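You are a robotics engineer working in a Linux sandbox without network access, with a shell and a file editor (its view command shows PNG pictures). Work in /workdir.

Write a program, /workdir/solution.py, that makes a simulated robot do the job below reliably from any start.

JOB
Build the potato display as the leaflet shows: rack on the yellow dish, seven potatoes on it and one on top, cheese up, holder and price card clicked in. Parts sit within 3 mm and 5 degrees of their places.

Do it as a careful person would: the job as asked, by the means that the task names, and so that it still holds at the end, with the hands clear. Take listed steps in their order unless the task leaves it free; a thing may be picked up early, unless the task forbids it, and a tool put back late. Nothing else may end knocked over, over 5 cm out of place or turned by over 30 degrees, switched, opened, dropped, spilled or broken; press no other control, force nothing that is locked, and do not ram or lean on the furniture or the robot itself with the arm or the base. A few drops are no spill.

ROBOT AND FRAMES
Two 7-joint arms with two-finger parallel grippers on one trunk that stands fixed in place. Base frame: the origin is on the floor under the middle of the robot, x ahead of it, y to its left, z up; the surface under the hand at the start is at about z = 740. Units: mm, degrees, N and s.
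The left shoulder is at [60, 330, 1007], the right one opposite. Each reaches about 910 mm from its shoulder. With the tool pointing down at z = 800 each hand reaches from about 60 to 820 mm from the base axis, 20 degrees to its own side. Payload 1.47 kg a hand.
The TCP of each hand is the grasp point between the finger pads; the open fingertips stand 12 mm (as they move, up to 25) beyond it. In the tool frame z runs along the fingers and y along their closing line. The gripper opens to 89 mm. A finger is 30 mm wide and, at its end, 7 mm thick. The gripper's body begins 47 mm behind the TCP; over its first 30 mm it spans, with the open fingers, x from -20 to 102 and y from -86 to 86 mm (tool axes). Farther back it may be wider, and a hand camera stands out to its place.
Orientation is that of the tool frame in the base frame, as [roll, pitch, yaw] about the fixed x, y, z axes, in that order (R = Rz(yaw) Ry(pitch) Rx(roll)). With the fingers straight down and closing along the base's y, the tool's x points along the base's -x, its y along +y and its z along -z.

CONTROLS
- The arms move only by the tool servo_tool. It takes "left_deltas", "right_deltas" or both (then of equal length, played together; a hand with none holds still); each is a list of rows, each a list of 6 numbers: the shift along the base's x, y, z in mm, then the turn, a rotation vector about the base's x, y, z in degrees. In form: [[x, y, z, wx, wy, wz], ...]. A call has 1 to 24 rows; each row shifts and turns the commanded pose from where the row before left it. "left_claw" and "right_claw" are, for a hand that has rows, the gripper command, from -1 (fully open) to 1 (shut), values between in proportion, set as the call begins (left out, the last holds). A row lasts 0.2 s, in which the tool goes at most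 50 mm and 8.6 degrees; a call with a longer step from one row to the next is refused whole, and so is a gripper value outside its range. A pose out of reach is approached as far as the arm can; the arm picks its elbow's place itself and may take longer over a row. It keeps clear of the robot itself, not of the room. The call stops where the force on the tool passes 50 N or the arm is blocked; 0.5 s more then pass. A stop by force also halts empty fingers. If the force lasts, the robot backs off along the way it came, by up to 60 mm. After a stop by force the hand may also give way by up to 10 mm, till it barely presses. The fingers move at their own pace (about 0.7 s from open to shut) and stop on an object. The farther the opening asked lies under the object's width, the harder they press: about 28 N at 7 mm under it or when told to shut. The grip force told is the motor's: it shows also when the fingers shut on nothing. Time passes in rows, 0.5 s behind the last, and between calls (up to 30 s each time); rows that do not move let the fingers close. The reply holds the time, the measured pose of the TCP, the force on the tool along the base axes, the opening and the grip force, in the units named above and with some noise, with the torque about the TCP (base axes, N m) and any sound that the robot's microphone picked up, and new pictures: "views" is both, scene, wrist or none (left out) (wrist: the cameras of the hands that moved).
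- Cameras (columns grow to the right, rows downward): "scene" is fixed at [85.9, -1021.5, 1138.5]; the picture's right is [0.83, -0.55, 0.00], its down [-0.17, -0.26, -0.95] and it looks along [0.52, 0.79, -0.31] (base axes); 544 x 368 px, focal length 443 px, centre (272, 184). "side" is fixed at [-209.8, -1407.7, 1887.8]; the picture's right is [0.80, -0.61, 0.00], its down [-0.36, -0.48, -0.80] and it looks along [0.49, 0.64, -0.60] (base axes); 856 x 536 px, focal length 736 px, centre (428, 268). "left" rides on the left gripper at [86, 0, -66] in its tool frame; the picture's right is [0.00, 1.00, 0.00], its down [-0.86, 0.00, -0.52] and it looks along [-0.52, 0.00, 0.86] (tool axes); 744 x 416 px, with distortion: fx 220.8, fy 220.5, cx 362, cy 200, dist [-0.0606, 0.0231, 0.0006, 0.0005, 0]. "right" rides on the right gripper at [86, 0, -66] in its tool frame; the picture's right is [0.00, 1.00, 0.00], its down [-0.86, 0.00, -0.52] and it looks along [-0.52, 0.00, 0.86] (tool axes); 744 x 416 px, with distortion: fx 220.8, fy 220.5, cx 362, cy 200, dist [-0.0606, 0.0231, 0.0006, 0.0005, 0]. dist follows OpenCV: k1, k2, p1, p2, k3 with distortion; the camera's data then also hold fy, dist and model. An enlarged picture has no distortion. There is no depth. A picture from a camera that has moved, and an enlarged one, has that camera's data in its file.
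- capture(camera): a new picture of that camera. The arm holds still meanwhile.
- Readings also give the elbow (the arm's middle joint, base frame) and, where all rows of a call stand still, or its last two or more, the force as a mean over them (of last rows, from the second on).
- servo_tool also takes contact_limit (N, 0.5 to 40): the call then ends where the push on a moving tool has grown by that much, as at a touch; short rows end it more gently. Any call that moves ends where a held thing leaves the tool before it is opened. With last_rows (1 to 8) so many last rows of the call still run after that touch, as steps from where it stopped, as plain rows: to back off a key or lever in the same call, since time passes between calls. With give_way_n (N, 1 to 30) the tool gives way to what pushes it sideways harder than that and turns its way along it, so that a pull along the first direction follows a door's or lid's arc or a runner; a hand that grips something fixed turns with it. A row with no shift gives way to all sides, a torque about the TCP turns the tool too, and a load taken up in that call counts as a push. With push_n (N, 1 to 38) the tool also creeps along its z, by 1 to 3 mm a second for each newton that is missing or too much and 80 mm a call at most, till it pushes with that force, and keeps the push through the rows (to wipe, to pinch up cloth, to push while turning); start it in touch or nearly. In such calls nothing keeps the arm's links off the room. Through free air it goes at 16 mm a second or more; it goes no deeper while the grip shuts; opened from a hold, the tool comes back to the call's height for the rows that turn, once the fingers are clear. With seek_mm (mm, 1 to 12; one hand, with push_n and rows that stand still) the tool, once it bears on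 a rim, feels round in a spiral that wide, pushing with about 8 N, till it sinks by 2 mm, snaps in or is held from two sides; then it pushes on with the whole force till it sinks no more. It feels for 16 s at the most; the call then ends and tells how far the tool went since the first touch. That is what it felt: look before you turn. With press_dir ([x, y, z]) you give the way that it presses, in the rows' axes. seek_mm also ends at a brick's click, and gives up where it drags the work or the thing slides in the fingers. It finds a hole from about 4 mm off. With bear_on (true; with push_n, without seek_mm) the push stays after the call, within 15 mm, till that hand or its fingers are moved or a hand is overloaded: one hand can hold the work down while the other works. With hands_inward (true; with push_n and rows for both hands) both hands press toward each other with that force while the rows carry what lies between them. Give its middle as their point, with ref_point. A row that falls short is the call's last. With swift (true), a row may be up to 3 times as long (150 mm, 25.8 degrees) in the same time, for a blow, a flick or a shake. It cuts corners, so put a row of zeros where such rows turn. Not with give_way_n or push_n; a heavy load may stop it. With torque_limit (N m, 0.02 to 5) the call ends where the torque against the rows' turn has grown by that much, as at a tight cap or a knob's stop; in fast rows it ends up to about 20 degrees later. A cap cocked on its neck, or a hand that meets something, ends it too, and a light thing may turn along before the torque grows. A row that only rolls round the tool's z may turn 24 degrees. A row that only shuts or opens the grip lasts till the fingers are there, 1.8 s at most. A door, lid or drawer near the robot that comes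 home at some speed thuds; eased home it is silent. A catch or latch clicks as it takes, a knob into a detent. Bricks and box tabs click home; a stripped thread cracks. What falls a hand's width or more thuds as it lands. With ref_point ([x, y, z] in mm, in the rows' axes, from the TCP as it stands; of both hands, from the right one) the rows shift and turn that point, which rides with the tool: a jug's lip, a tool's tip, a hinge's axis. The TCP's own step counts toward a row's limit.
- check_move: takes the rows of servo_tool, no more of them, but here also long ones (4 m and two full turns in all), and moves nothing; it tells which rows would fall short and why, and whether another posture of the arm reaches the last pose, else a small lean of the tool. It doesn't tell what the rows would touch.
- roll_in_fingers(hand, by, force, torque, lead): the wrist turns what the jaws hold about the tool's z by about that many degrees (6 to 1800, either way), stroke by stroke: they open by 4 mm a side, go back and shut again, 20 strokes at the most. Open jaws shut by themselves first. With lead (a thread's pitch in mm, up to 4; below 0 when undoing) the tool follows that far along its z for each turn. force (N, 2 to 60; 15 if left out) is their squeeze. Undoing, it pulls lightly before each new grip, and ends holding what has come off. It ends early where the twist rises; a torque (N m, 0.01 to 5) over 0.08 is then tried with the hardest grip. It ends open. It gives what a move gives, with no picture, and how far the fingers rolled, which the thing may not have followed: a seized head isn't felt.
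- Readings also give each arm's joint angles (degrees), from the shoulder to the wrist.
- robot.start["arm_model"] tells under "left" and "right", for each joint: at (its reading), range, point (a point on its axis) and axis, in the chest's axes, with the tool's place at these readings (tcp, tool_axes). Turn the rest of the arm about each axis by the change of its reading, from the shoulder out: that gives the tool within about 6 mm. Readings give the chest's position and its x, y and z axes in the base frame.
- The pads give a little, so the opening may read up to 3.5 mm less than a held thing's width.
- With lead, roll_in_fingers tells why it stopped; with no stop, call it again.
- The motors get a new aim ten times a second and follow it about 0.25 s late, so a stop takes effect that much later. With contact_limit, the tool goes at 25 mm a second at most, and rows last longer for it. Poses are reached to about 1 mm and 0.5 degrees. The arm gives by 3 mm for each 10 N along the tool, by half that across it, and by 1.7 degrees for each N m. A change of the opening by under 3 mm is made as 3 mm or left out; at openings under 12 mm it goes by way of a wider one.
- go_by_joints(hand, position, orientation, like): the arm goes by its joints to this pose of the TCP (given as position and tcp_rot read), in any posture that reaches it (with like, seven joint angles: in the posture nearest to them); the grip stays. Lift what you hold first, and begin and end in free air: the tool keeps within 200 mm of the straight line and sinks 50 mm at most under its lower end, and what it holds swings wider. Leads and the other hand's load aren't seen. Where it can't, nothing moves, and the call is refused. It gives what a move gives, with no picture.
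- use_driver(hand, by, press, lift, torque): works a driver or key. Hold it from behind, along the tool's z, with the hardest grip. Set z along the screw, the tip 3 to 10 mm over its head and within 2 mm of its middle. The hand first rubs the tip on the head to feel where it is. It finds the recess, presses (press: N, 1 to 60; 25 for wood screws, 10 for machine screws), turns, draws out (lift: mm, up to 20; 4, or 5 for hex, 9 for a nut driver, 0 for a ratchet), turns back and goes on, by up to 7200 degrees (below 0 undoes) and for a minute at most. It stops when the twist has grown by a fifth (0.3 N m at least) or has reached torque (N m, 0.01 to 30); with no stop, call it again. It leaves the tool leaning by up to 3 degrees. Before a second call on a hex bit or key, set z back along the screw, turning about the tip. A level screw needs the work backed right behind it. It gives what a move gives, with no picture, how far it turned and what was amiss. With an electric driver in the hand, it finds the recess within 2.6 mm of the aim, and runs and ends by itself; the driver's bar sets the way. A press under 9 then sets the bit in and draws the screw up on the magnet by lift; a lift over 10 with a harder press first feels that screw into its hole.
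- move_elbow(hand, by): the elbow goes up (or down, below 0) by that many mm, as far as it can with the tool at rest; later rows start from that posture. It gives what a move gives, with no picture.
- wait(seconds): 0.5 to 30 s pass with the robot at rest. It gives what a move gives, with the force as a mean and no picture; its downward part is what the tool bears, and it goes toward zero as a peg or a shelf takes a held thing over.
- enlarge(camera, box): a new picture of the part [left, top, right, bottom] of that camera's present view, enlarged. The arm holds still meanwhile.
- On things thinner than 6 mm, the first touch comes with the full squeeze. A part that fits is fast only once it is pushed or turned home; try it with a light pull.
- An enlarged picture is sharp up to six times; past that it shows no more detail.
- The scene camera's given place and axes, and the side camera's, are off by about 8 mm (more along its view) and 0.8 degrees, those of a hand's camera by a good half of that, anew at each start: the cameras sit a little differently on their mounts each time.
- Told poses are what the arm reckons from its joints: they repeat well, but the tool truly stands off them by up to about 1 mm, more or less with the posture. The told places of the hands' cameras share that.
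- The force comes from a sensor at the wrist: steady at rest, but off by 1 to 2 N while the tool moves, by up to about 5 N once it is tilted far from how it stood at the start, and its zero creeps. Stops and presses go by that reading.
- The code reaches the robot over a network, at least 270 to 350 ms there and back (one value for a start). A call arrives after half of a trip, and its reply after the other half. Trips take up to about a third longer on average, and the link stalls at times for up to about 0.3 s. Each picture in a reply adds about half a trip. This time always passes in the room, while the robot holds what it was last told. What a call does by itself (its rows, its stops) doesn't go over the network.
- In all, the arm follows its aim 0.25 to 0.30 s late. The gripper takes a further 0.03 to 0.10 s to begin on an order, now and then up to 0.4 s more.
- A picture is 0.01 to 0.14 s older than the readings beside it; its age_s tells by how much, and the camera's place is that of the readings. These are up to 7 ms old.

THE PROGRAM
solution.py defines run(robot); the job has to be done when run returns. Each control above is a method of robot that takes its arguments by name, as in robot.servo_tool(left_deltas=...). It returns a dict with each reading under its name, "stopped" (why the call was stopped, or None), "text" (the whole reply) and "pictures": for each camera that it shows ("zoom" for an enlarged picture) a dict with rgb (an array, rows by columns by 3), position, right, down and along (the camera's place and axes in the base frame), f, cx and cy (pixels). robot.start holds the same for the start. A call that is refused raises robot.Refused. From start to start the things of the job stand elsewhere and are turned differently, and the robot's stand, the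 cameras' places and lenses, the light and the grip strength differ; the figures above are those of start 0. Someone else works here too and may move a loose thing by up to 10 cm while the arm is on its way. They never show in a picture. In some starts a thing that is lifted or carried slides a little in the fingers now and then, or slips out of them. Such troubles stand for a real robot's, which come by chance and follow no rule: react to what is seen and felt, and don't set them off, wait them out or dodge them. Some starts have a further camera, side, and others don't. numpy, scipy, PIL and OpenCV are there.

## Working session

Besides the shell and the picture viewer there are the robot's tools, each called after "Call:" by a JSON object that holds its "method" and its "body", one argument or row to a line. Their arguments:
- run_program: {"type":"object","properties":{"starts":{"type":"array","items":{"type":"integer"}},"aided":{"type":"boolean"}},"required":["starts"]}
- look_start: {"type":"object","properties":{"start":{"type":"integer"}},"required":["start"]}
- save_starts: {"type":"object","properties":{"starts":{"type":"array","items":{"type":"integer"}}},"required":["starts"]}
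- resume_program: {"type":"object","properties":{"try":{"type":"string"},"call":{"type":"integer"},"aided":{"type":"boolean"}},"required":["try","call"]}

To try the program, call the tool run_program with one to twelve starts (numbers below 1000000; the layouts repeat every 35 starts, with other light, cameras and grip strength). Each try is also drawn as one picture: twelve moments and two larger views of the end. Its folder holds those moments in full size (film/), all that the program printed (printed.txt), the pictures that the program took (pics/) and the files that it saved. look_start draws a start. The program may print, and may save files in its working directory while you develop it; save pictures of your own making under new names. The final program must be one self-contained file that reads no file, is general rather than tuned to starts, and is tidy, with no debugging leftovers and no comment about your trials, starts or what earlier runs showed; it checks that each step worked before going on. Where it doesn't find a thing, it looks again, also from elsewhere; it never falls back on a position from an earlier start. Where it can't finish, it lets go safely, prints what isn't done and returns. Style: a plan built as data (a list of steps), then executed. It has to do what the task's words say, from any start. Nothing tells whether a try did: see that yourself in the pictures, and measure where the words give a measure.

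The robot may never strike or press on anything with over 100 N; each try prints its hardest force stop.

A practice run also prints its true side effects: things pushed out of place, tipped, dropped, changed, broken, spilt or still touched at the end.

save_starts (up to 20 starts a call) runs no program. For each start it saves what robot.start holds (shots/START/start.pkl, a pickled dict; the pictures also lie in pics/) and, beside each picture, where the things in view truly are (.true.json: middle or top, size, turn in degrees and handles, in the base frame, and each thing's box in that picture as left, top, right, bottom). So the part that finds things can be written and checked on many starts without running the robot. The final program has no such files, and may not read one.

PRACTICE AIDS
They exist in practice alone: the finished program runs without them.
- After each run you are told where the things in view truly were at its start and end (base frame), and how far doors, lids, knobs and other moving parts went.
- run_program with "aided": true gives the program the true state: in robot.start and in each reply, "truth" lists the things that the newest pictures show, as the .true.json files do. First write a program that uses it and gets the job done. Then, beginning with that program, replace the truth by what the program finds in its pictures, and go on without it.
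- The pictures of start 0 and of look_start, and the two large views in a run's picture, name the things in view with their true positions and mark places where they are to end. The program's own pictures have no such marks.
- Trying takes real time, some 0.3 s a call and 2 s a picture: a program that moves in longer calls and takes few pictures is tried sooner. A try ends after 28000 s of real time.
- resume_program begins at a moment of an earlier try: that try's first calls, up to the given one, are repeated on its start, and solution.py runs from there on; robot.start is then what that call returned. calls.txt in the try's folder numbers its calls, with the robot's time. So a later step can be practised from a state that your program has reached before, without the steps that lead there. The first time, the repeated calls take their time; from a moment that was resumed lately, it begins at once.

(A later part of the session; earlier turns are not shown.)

View /tmp/g.png

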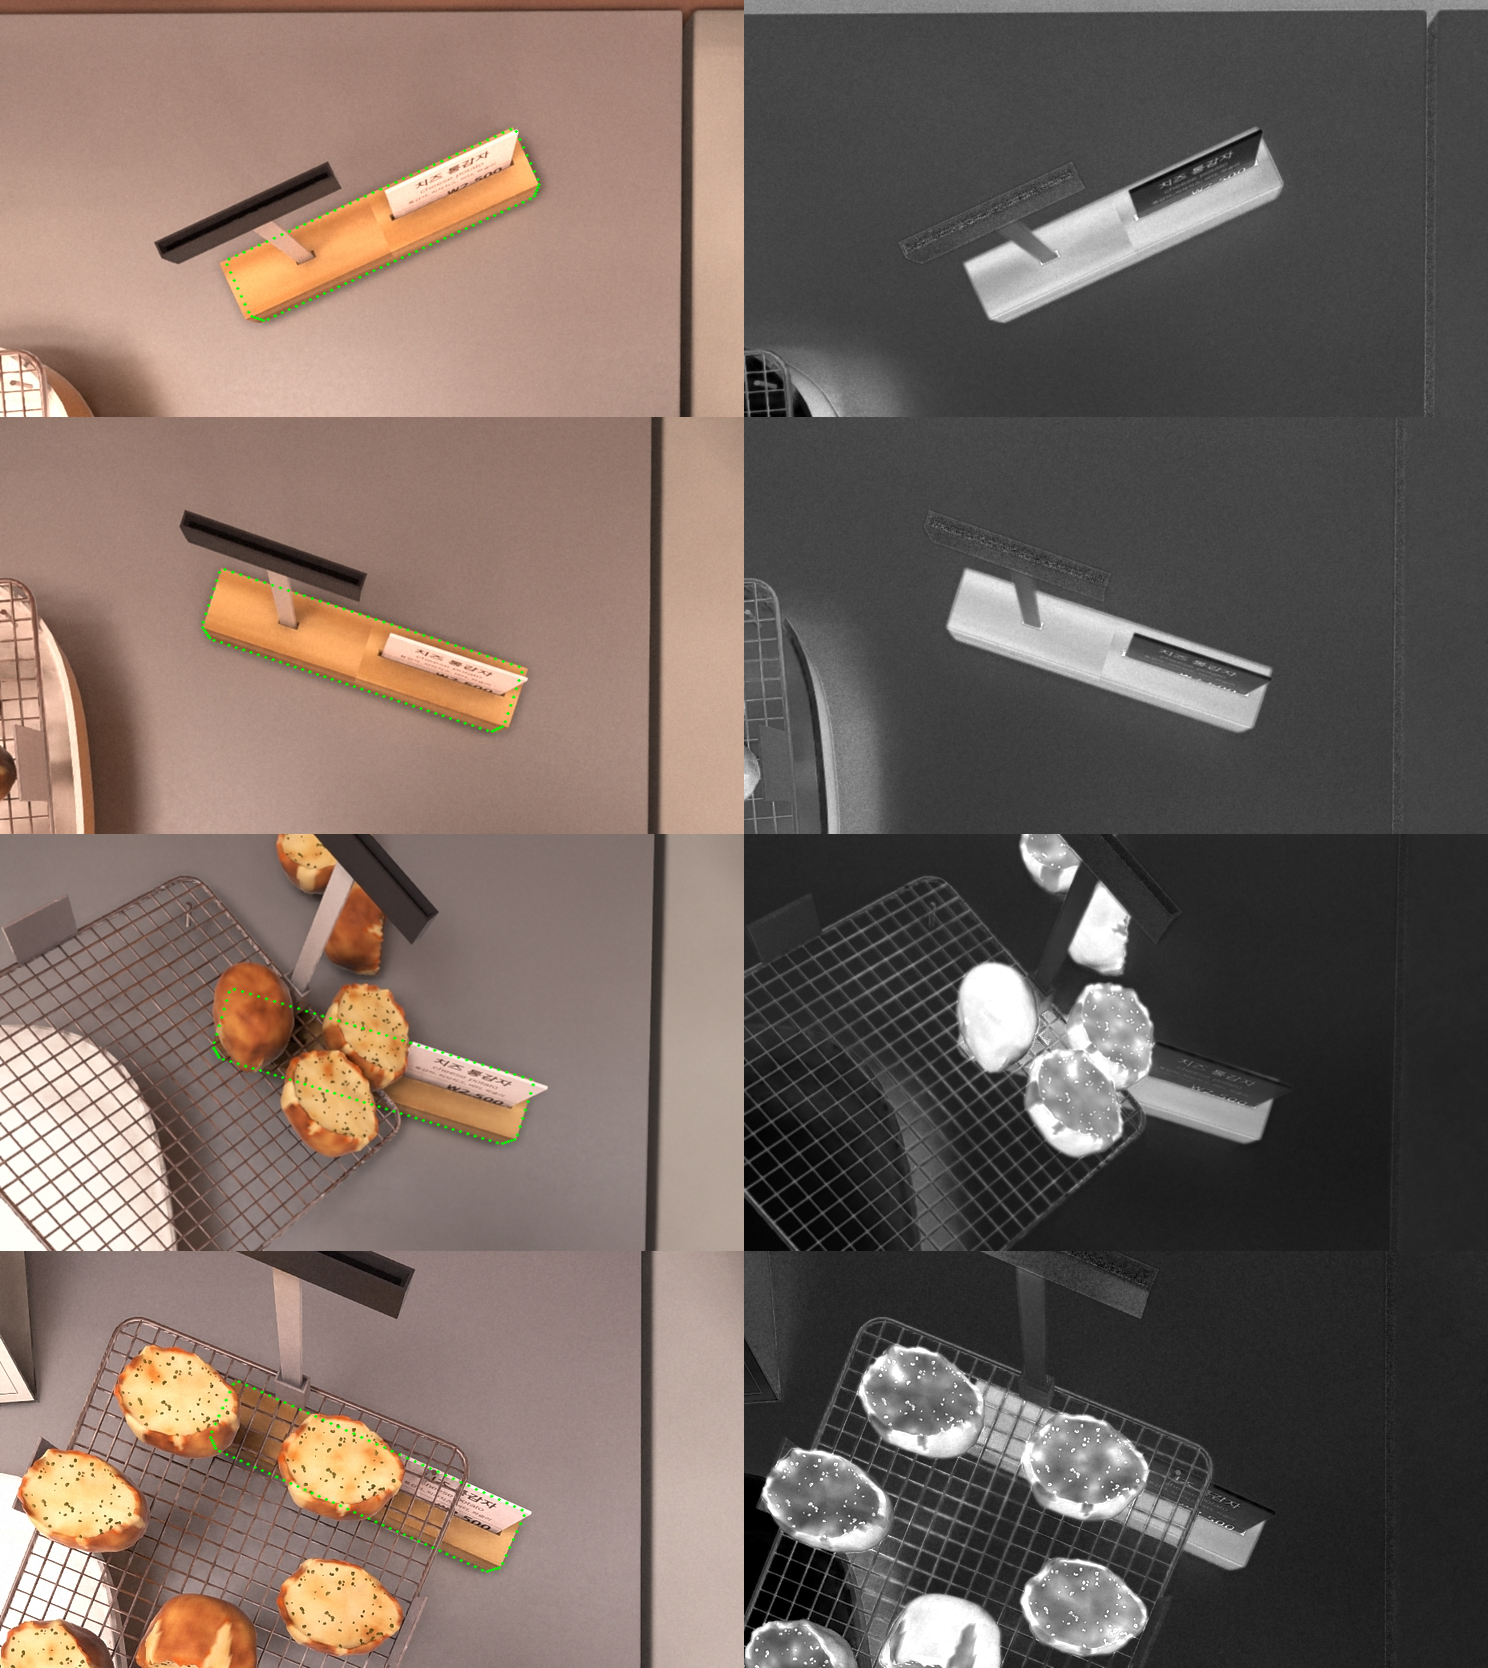

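```bash
cd /workdir/dev; ls; wc -l p[0-9]*.py; cat p3_edges.py
```

```text
align.py
base0.py
bundle.npz
bundle.py
dbg.py
e1.py
e2.py
e3.py
e4.py
e5.py
e6.py
e7.py
e8.py
ed.py
hist.py
kin.py
lay.py
leaf.py
leafH0.npy
leaf_rect.png
lib.py
margins.py
mk.sh
model.npy
motion0.py
near.py
p0_head.py
p1_geom.py
p2_potato.py
p3_calib.py
p3_edges.py
p4_rack.py
p4_sign.py
p5_hand.py
p5_moves.py
p6_job.py
p7_plan.py
py
reach.py
rep.py
res.sh
specks.txt
spk.py
t2.py
t3.py
t4.py
t5.py
t6.py
t7.py
t8.py
t9.py
t_geo.py
t_plan.py
t_pot.py
t_rack.py
t_rack2.py
t_sign.py
util.py
    85 p0_head.py
   114 p1_geom.py
   120 p2_potato.py
    12 p3_calib.py
   154 p3_edges.py
   123 p4_rack.py
   191 p4_sign.py
   261 p5_hand.py
   133 p5_moves.py
   920 p6_job.py
    49 p7_plan.py
  2162 total


# ---------------------------------------------------------------- fitting outlines to pictures

def outline(segments, spacing):
    """Points along straight segments, each with the direction of its segment."""
    rows = []
    for start, end in np.array(segments, float):
        count = max(1, round(norm(end - start) / spacing))
        rows += [[*(start + (end - start) * (k + 0.5) / count), *(end - start) / norm(end - start)] for k in range(count)]
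    return np.array(rows)


def loop(corners):
    return list(zip(corners, np.roll(corners, -1, 0)))


def wire_response(profiles):
    """High where a profile crosses something thin, be it lighter or darker than its ground."""
    ground = np.median(profiles, 1, keepdims=True)
    return gaussian_filter1d(norm(profiles - ground, axis=-1), 2.5, axis=1)


def whiteness(rgb):
    return rgb[..., 2]


def lightness(rgb):
    return 100 * np.log(rgb[..., 2] + 20)


def woodiness(rgb):
    return 200 * (rgb[..., 0] - rgb[..., 2]) / (rgb[..., 0] + rgb[..., 2] + 30)


def greyness(rgb):
    return -woodiness(rgb)


def blackness(rgb):
    return -60 * np.log(np.maximum(rgb.max(-1), 42))


def likeness(view, plane, half):
    """A quality that is highest at the colour that a patch of a plane has between its print and shadows."""
    colour = np.percentile(np.nan_to_num(view.plan(view.rgb, plane, half, 2)).reshape(-1, 3), 80, 0)
    return lambda rgb: -60 * norm(np.log((rgb + 20) / (colour + 20)), axis=-1)


def trace(view, pose, model, response, reach):
    """Looks across each point of a model for its line; returns those that are found, with pixel and normal."""
    points, along = apply(pose, model[:, :3]), model[:, 3:6] @ pose[:3, :3].T
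    across = np.cross(points - view.pose[:3, 3], along)
    across /= norm(across, axis=1, keepdims=True)
    step = max(0.25, reach / 16)
    offsets = np.arange(-16, 17) * step
    strip = points[:, None] + offsets[:, None] * across[:, None]
    profiles = np.mean([view.sample(view.rgb, strip + slide * along[:, None]) for slide in (-2, -1, 0, 1, 2)], 0)
    inside = np.isfinite(profiles).all((1, 2))
    strength = response(np.nan_to_num(profiles))
    best = (strength * np.exp(-0.5 * (offsets / reach) ** 2))[:, 1:-1].argmax(1) + 1
    before, peak, after = (strength[np.arange(len(best)), best + k] for k in (-1, 0, 1))
    offset = offsets[best] + step * np.clip((before - after) / np.minimum(2 * (before + after - 2 * peak), -1e-6), -1, 1)
    found = inside & (peak > 5) & (np.abs(offset) < 1.1 * reach)
    pixels = view.project(points + offset[:, None] * across)
    tangent = view.project(points + offset[:, None] * across + along) - pixels
    normal = tangent[:, ::-1] * (1, -1) / (norm(tangent, axis=1, keepdims=True) + 1e-9)
    size = np.abs(((view.project(points + across) - view.project(points)) * normal).sum(1)) + 1e-9
    return model[found, :3], pixels[found], (normal / size[:, None])[found], inside.sum()


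def fit_outline(looks, pose, reaches, free):
    """Fits a pose to looks (a view, a model and a response each); returns it with the share of the models that agrees."""
    free, share = [AXES.index(axis) for axis in free], 0
    for reach in reaches:
        traces = [(view, *trace(view, pose, model, response, reach)) for view, model, response in looks]

        def moved(change):
            values = np.zeros(6)
            values[free] = change
            return pose @ twist(values)

        def misfit(change):
            trial = moved(change)
            return np.concatenate([((view.project(apply(trial, points)) - pixels) * normal).sum(1)
                                   for view, points, pixels, normal, _ in traces] + [change * 0.05])

        fit = least_squares(misfit, np.zeros(len(free)), loss='cauchy', f_scale=reach / 4, max_nfev=12)
        pose = moved(fit.x)
        share = (np.abs(fit.fun[:-len(free)]) < 0.7).sum() / max(20, sum(t[-1] for t in traces))
    return pose, share


def drop_of(quality):
    return lambda profiles: -4 * gaussian_filter1d(quality(profiles), 1.5, axis=1, order=1)


def see_outline(looks, guesses, free, gap=2, least=0.5):
    """The pose near one of the guesses at which each look's quality drops across its model's outline, or None."""
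    score = 0
    for view, model, quality in looks:
        points = np.array([apply(guess, model[:, :3]) for guess in guesses])
        across = np.cross(points - view.pose[:3, 3], np.array([model[:, 3:] @ guess[:3, :3].T for guess in guesses]))
        across *= gap / norm(across, axis=-1, keepdims=True)
        image = cv2.GaussianBlur(quality(view.rgb), (0, 0), max(0.6, 0.5 * gap * view.scale(points[0].mean(0))))
        score += np.nansum(np.clip(view.sample(image, points - across) - view.sample(image, points + across), -25, 25), 1)
    looks = [(view, model, drop_of(quality)) for view, model, quality in looks]
    start = guesses[score.argmax()]
    pose, share = fit_outline(looks, start, (2 * gap, max(gap, 2), 2, 2), free)
    return pose if share > least and apart(pose, start) < 6 * gap else None


def nearby(pose, **ranges):
    """Poses round one, in steps along or about its own axes; each range is a span and a step."""
    steps = [np.arange(-span, span + 1e-6, step) for span, step in (ranges.get(axis, (0, 1)) for axis in AXES)]
    return [pose @ twist(values) for values in itertools.product(*steps)]


def peaks(score, count, gap):
    """The highest cells of a map, no two closer than the gap."""
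    score, found = np.nan_to_num(score, nan=-np.inf), []
    rows, columns = np.indices(score.shape)
    for _ in range(count):
        row, column = np.unravel_index(score.argmax(), score.shape)
        found.append((score[row, column], row, column))
        score[np.hypot(rows - row, columns - column) < gap] = -np.inf
    return found


def stand_out(image, inner, outer):
    """How far an image's mean under one stencil exceeds its mean under another, for each place."""
    known = np.isfinite(image).astype(np.float32)
    means = []
    for stencil in (inner, outer):
        stencil = stencil.astype(np.float32) / stencil.sum()
        total, cover = (cv2.filter2D(layer, -1, stencil, borderType=cv2.BORDER_CONSTANT)
                        for layer in (np.nan_to_num(image), known))
        means.append(np.where(cover > 0.5, total / np.maximum(cover, 0.5), np.nan))
    return means[0] - means[1]


def stencil_axes(radius, step, yaw=0):
    x, y = np.mgrid[-(radius // step):radius // step + 1, -(radius // step):radius // step + 1] * step
    cos, sin = np.cos(np.radians(yaw)), np.sin(np.radians(yaw))
    return x * cos + y * sin, y * cos - x * sin


def table_map(view, image, height, step):
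    """An image redrawn on a level plane over the work table."""
    return view.plan(image, level(*TABLE_MIDDLE, height), TABLE_HALF, step)


def table_point(row, column, step):
    return np.array(TABLE_MIDDLE) - TABLE_HALF + step * np.array([row, column])
```

```bash
cd /workdir/dev; cat p4_rack.py p4_sign.py
```

```text
# ---------------------------------------------------------------- seeing the dish and the rack

def dish_model():
    angle = np.radians(np.arange(0, 360, 3.0))
    radius = DISH_HALF / (np.abs(np.cos(angle)) ** SQUARENESS + np.abs(np.sin(angle)) ** SQUARENESS) ** (1 / SQUARENESS)
    return outline(loop(np.c_[radius * np.cos(angle), radius * np.sin(angle), 0 * angle]), 50)


def rack_model():
    """The middle of each piece of wire between two crossings, the frame's straight parts included."""
    wires, cells = (np.arange(20) - 9.5) * PITCH, (np.arange(19) - 9) * PITCH
    pieces = [(a, b) for a in wires for b in cells if abs(a) + abs(b) < 18 * PITCH]
    return np.array([(a, b, 0.8 * (abs(a) < 110), 0, 1, 0) for a, b in pieces]
                    + [(b, a, -0.8 * (abs(a) < 110), 1, 0, 0) for a, b in pieces])


DISH, RACK = dish_model(), rack_model()
RACK_REAR = RACK[(RACK[:, 1] > 75) & (np.abs(RACK[:, 0]) > 28)]


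def beyond_rim(dish, points):
    """About how far outside the dish's rim each point lies."""
    local = np.abs(apply(inv(dish), points)[..., :2])
    return (local ** SQUARENESS).sum(-1) ** (1 / SQUARENESS) - DISH_HALF


def spot_dish(view):
    """Rough poses of large white things in a wide picture, likeliest first."""
    radius = np.hypot(*stencil_axes(200, 8))
    score = stand_out(table_map(view, whiteness(view.rgb), RIM_Z, 8), radius < 125, (radius > 160) & (radius < 200))
    return [level(*table_point(row, column, 8), RIM_Z, -90) for value, row, column in peaks(score, 3, 20) if value > 15]


def see_dish(view, guess):
    """The pose of the dish's rim near a guess, its y axis pointing away from the robot, or None."""
    guesses = nearby(guess, x=(24, 8), y=(24, 8), yaw=(40, 10))
    pose = see_outline([(view, DISH, whiteness)], guesses, ('x', 'y', 'z', 'yaw'), gap=4, least=0.45)
    if pose is None or abs(pose[2, 3] - RIM_Z) > 6:
        return None
    return level(*pose[:3, 3], yaw_of(guess) + wrap(yaw_of(pose) - yaw_of(guess), 90))


def dish_still_at(view, dish):
    """Whether the stretch of rim that shows beside a rack held over it lies where it did."""
    eye = eye_in(view, dish)
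    arc = DISH[(DISH[:, 0] * np.sign(eye[0]) > 127) & (DISH[:, 1] * np.sign(eye[1]) > -40), :3]
    inside, outside = (view.sample(whiteness(view.rgb), apply(dish, arc[:, None] * parts[:, None]))
                       for parts in (np.linspace(0.96, 0.995, 8), np.linspace(1.035, 1.1, 8)))
    return np.mean(inside.max(1) > 1.08 * outside.max(1)) > 0.6


def wiriness(view, point):
    """High on thin grey things; NaN on and beside black and coloured things."""
    scale = view.scale(point)
    image = cv2.GaussianBlur(view.rgb, (0, 0), max(0.6, 0.45 * scale))
    ground = cv2.medianBlur(np.clip(image, 0, 255).astype(np.uint8), max(5, int(7 * scale) | 1)).astype(np.float32)
    detail = cv2.GaussianBlur(norm(image - ground, axis=-1), (0, 0), max(0.5, 0.5 * scale))
    plain = (ground.max(-1) > 45) & (ground.min(-1) > 0.55 * ground.max(-1))
    plain = cv2.erode(plain.astype(np.uint8), np.ones((5, 5)))
    return np.where(plain, np.tanh(detail / (6 + 0.06 * ground.mean(-1))), np.nan)


def spot_rack(view, height):
    """Rough poses of wiry squares at a height, likeliest first; at the table's height white things don't count."""
    wires = table_map(view, np.nan_to_num(wiriness(view, (*TABLE_MIDDLE, height))), height, 2)
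    grey = cv2.GaussianBlur(table_map(view, view.rgb.mean(-1), height, 2), (5, 5), 2)
    white = (grey > 1.25 * np.nanmedian(grey)) & (height < RIM_Z)
    wires = cv2.GaussianBlur(wires * ~white, (3, 3), 2)[::3, ::3]
    scores = []
    for yaw in range(0, 90, 6):
        side = np.abs(stencil_axes(204, 6, yaw)).max(0)
        scores.append(np.nan_to_num(stand_out(wires, side < 118, (side > 126) & (side < 146)), nan=-1))
    return [level(*table_point(row, column, 6), height, 6 * np.argmax(scores, 0)[row, column])
            for value, row, column in peaks(np.max(scores, 0), 3, 25) if value > 0.05]


def grid_contrast(view, wires, poses, model):
    """For each pose and piece of wire, how much more wiry the picture is on it than beside it."""
    gaps = model[:, :3] + PITCH / 2 * model[:, [4, 3, 5]] * np.sign(model[:, :3])
    on, off = (view.sample(wires, np.array([apply(pose, points) for pose in poses])) for points in (model[:, :3], gaps))
    return on - off


def see_rack(view, guesses, free=AXES, count_cells=True, model=RACK):
    """The pose of the rack near one of the guesses, or None."""
    wires = wiriness(view, guesses[0][:3, 3])
    pose = guesses[np.nansum(grid_contrast(view, wires, guesses, model[::3]), 1).argmax()]
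    visible = model[np.isfinite(view.sample(wires, apply(pose, model[None, :, :3]))[0])]
    if len(visible) < 30:
        return None
    pose = fit_outline([(view, visible, wire_response)], pose, (4, 3), free)[0]
    if count_cells:
        poses = [pose @ level(x * PITCH, y * PITCH, 0) for x in (0, -1, 1) for y in (0, -1, 1)]
        contrast = grid_contrast(view, wires, poses, RACK)
        usual = np.nansum(contrast[0]) / max(1, np.isfinite(contrast[0]).sum())
        pose = poses[np.nansum(contrast - 0.5 * usual, 1).argmax()]
    pose, share = fit_outline([(view, visible, wire_response)], pose, (3, 2), free)
    return pose if share > 0.4 else None


def rack_way_round(view, pose):
    """Of the rack's four quarter turns the one that has the socket and the sharp corner where they are seen."""
    wires = np.nan_to_num(wiriness(view, pose[:3, 3]))
    grey = cv2.GaussianBlur(view.rgb.mean(-1), (0, 0), 0.7)
    corner = np.r_[line((-117.5, -117.5, 0), (-117.5, -112, 0), 5), line((-117.5, -117.5, 0), (-112, -117.5, 0), 5)]
    mouth = SOCKET + line((-4, 0, -2), (4, 0, -2), 5)
    lips = np.r_[mouth + (0, 4.3, 2), mouth + (0, -4.3, 2)]
    darkest, lightest = cv2.erode(grey, np.ones((3, 3))), cv2.dilate(grey, np.ones((3, 3)))
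    turns = [pose @ level(0, 0, 0, yaw) for yaw in (0, 90, 180, 270)]

    def mean(image, points):
        values = view.sample(image, np.array([apply(turned, points) for turned in turns]))
        return np.nan_to_num(values, nan=float(np.median(image))).mean(1)

    score = mean(wires, corner) + 1.5 * (1 - mean(darkest, mouth) / mean(lightest, lips))
    return turns[score.argmax()] if score.max() - np.sort(score)[-2] > 0.25 else None


def see_lying_rack(view, guess):
    pose = see_rack(view, nearby(guess, x=(18, 2), y=(18, 2), yaw=(6, 1.5)), free=FLAT)
    return None if pose is None else rack_way_round(view, pose)


# ---------------------------------------------------------------- seeing the block, the holder and the card

HOLDER_STAND, CARD_STAND = level(-57.5, 0, -22), level(57.5, 0, -22)
HOLDER_LYING = frame(turn('x', -88.5)) @ level(0, 0, -123)
CARD_LYING = frame(turn('x', -90)) @ level(0, 0, -35, 180)
CARD_FACE = frame(turn('x', 90), (0, 0, 32))
CARD_CORNERS = np.array([(-45, 35, 0), (45, 35, 0), (45, -35, 0), (-45, -35, 0)], float)


def silhouette(box, eye, spacing=4):
    """The outline of a box (lowest and highest corner) as seen from a point; the box lies on the same side all round."""
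    box, edges = np.array(box, float), []
    for axis, side in itertools.product(range(3), (0, 1)):
        if (eye[axis] - box[side, axis]) * (2 * side - 1) > 0:
            corners = [np.roll((side, u, v), axis) for u, v in ((0, 0), (1, 0), (1, 1), (0, 1))][::2 * side - 1]
            edges += loop(np.array([box[corner, range(3)] for corner in corners]))
    pairs = [(tuple(a), tuple(b)) for a, b in edges]
    return outline([(a, b) for a, b in pairs if (b, a) not in pairs], spacing)


def hidden(points, box, eye):
    """Which points lie behind a box as seen from a point."""
    with np.errstate(divide='ignore'):
        cuts = (np.array(box, float)[:, None] - eye) / (points[:, :3] - eye)
    enter, leave = cuts.min(0).max(1), cuts.max(0).min(1)
    return (enter < leave) & (enter < 1)


def eye_in(view, pose):
    return apply(inv(pose), view.pose[:3, 3])


def block_model(view, pose):
    return silhouette(BLOCK, eye_in(view, pose), 6)


def bar_model(view, pose, lowest=0):
    edges = silhouette(BAR, eye_in(view, pose), 2)
    return edges[edges[:, 2] >= lowest]


def tip_model(view, pose):
    edges = silhouette(STEM, eye_in(view, pose), 1)
    return edges[edges[:, 2] < 4]


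def holder_model(view, pose, lowest, box=BAR):
    """The bar's outline, and that of the stem above a height, which runs the other way as the stem is the lighter."""
    eye = eye_in(view, pose)
    bar, stem = silhouette(box, eye), silhouette(STEM, eye, 3)
    stem = stem[(stem[:, 2] >= lowest) & (stem[:, 2] < STEM[1][2] - 2) & ~hidden(stem, BAR, eye)]
    return np.r_[bar * (1, 1, 1, -1, -1, -1), stem]


def card_model(view, pose, lowest):
    edges = silhouette(CARD, eye_in(view, pose), 3)
    return edges[edges[:, 2] >= lowest]


def see_card_at_bar(view, holder, guesses, heights):
    """The pose of a card in the plane of the holder's bar, going by its edges between two heights; or None."""
    likely = guesses[len(guesses) // 2]
    corners = view.project(apply(holder, list(itertools.product(*zip(*BAR)))))
    cv2.fillConvexPoly(view.rgb, cv2.convexHull(corners.astype(np.int32)), (np.nan,) * 3)
    edges = card_model(view, likely, heights[0])
    look = view, edges[edges[:, 2] < heights[1]], likeness(view, likely @ CARD_FACE, (32, 12))
    return see_outline([look], guesses, UPRIGHT, least=0.6)


def spot_block(view):
    """Rough poses of wooden oblongs of the block's size, likeliest first."""
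    wood, yaws, scores = table_map(view, np.clip(woodiness(view.rgb), 0, 70), BLOCK_Z - 7, 4), range(-174, 1, 6), []
    for yaw in yaws:
        x, y = np.abs(stencil_axes(160, 4, yaw)) - np.reshape(BLOCK[1][:2], (2, 1, 1))
        inner, outer = (x < -5) & (y < -4), (x < 35) & (y < 34) & ((x > 9) | (y > 14))
        scores.append(np.nan_to_num(stand_out(wood, inner, outer), nan=-1))
    return [level(*table_point(row, column, 4), BLOCK_Z, yaws[np.argmax(scores, 0)[row, column]])
            for value, row, column in peaks(np.max(scores, 0), 8, 30) if value > 12]


def beyond_block(block, points):
    """Level distance of points from the block."""
    return norm(np.maximum(np.abs(apply(inv(block), points)[..., :2]) - BLOCK[1][:2], 0), axis=-1)


def see_block(view, guess):
    guesses = nearby(guess, x=(28, 4), y=(28, 4), yaw=(12, 3))
    return see_outline([(view, block_model(view, guess), woodiness)], guesses, FLAT, gap=3, least=0.4)


def see_standing_holder(view, block):
    guess = block @ HOLDER_STAND
    guesses = nearby(guess, x=(6, 1.5), y=(6, 1.5), yaw=(8, 4))
    return see_outline([(view, holder_model(view, guess, 26), lightness)], guesses, FLAT)


def see_set_holder(view, seat):
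    """The holder near its seat, going by the black top of its bar; or None."""
    looks, light = [(view, bar_model(view, seat, BAR[1][2]), blackness)], view.rgb.max(-1)
    holder = see_outline(looks, nearby(seat, x=(4, 2), y=(8, 2), z=(12, 3)), FLAT + ('z',))
    top = view.plan(light, (seat if holder is None else holder) @ level(0, 0, BAR[1][2]), (40, 2), 1)
    return holder if np.median(top) < 0.6 * np.median(light) else None


def see_standing_card(view, block):
    """The card as it stands in its slot, square or askew; or None."""
    guess = block @ CARD_STAND
    looks = [(view, card_model(view, guess, 26), lightness)]
    card = see_outline(looks, nearby(guess, x=(6, 1.5), y=(6, 1.5), yaw=(8, 4)), FLAT, least=0.7)
    if card is None:
        guesses = nearby(guess @ level(0, 0, 50), x=(36, 3), z=(15, 3), pitch=(30, 6))
        card = see_outline(looks, [pose @ level(0, 0, -35) for pose in guesses], ('y',) + UPRIGHT, least=0.7)
    wood, face = (np.median(view.plan(woodiness(view.rgb), plane, (30, 12), 2)) for plane in (
        block @ HOLDER_STAND @ level(0, 0, 22), (guess if card is None else card) @ frame(turn('x', 90), (0, 0, 50))))
    return card if face < wood / 2 else None


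# ---------------------------------------------------------------- seeing a fallen holder or card

def spot_holder(view):
    """Rough poses of black oblongs of the size of the holder's bar."""
    light = table_map(view, view.rgb.max(-1), TABLE_Z + 5, 2).T
    dark = (light < 0.5 * np.nanmedian(light)).astype(np.uint8)
    contours = cv2.findContours(dark, cv2.RETR_LIST, cv2.CHAIN_APPROX_SIMPLE)[0]
    return [level(*table_point(*middle, 2), TABLE_Z + 5, angle + 90 * np.argmax(size))
            for middle, size, angle in map(cv2.minAreaRect, contours) if 38 < max(size) < 60 and 3 < min(size) < 16]


def see_lying_holder(view, guess, block):
    """The pose of the bar of a fallen holder: z leaves its upper face, and y runs from the tip to the bar."""
    eye, stances = view.pose[:3, 3], [(0, 0)]
    if beyond_block(block, guess[:3, 3]) < 130:
        stances += [(0, -16), (0, -32), (0, -46), (0, -58), (14, 6), (28, 0), (28, 16), (45, 25)]
    for (rise, slope), yaw in itertools.product(stances, (0, 180)):
        start = shifted(guess, *(eye - guess[:3, 3]) * rise / (eye[2] - guess[2, 3])) @ twist((0, 0, 0, 0, 0, yaw))
        lying = twist((0, 0, 0, slope, 0, 0)) @ HOLDER_LYING
        edges = holder_model(view, start @ lying, 40)
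        looks = [(view, edges[edges[:, 2] < 113], lightness), (view, bar_model(view, start @ lying), blackness)]
        guesses = [pose @ lying for pose in nearby(start, x=(12, 3), y=(12, 3), yaw=(12, 3))]
        holder = see_outline(looks, guesses, AXES, least=0.82)
        if holder is not None:
            return holder @ inv(HOLDER_LYING)
    return None


def card_poses(view, hull):
    """Ways that a card may lie to show as a convex outline, each after its misfit: flat, or as its corners tell."""
    middle, size, angle = cv2.minAreaRect(view.on_plane(view.rays(hull), level(0, 0, TABLE_Z + 2)).astype(np.float32))
    yield norm(np.sort(size) - (70, 90)) / 6, level(*middle, TABLE_Z + 2, angle + 90 * np.argmax(size))
    corners = cv2.approxPolyDP(hull, 0.04 * cv2.arcLength(hull, True), True)
    for points in (CARD_CORNERS, np.roll(CARD_CORNERS, 1, 0)) if len(corners) == 4 else ():
        plain = (view.rays(corners) @ view.pose[:3, :3])[:, :2].copy()
        _, turns, shifts, errors = cv2.solvePnPGeneric(points, plain, np.eye(3), None, flags=cv2.SOLVEPNP_IPPE)
        for spin, shift, error in zip(turns, shifts, errors.ravel()):
            pose = view.pose @ frame(cv2.Rodrigues(spin)[0], shift.ravel())
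            yield error * norm(shift) + 20 * abs(apply(pose, points)[:, 2].min() - TABLE_Z) / norm(shift), pose


def may_lie(card, block):
    """Whether a card can rest so: about flat, or leaning on the block."""
    return tilt_of(card) < (55 if beyond_block(block, card[:3, 3]) < 55 else 15)


def spot_cards(view, block):
    """Rough poses of light things of the card's size that rest on the table or the block, best fit first."""
    light, fits = cv2.GaussianBlur(lightness(view.rgb), (0, 0), 1), []
    for rise in (12, 24, 36, 48):
        mask = cv2.morphologyEx((light > np.median(light) + rise).astype(np.uint8), cv2.MORPH_CLOSE, np.ones((5, 5)))
        hulls = map(cv2.convexHull, cv2.findContours(mask, cv2.RETR_LIST, cv2.CHAIN_APPROX_SIMPLE)[0])
        fits += [fit for hull in hulls if cv2.contourArea(hull) > 200 for fit in card_poses(view, hull)]
    return [pose for misfit, pose in sorted(fits, key=lambda fit: fit[0]) if misfit < 4 and may_lie(pose, block)]


def see_lying_card(view, guess, block):
    """The pose of the middle of a fallen card: z leaves its upper face, and y runs toward its title."""
    for start in [pose @ CARD_LYING for pose in spot_cards(view, block) if apart(pose, guess) < 90][:6]:
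        look = view, card_model(view, start, 0), lightness
        card = see_outline([look], nearby(start, x=(4, 4), z=(4, 4)), AXES, least=0.7)
        if card is not None and may_lie(card @ inv(CARD_LYING), block):
            ends = [card @ inv(CARD_LYING) @ level(0, 0, 0, yaw) for yaw in (0, 180)]
            return min(ends, key=lambda end: view.plan(lightness(view.rgb), end @ level(0, 26, 0), (25, 3), 0.5).mean())
    return None


def see_table_edge(view):
    """A pose on the table's front edge where a level hand has room beside the robot's stand; x points inward."""
    edges = outline([((0, 50, 0), (0, -50, 0))], 3)
    guesses = nearby(level(*FREE_EDGE, TABLE_Z), x=(100, 2))
    return see_outline([(view, edges, lightness)], guesses, ('x', 'yaw'), gap=3, least=0.7)
```

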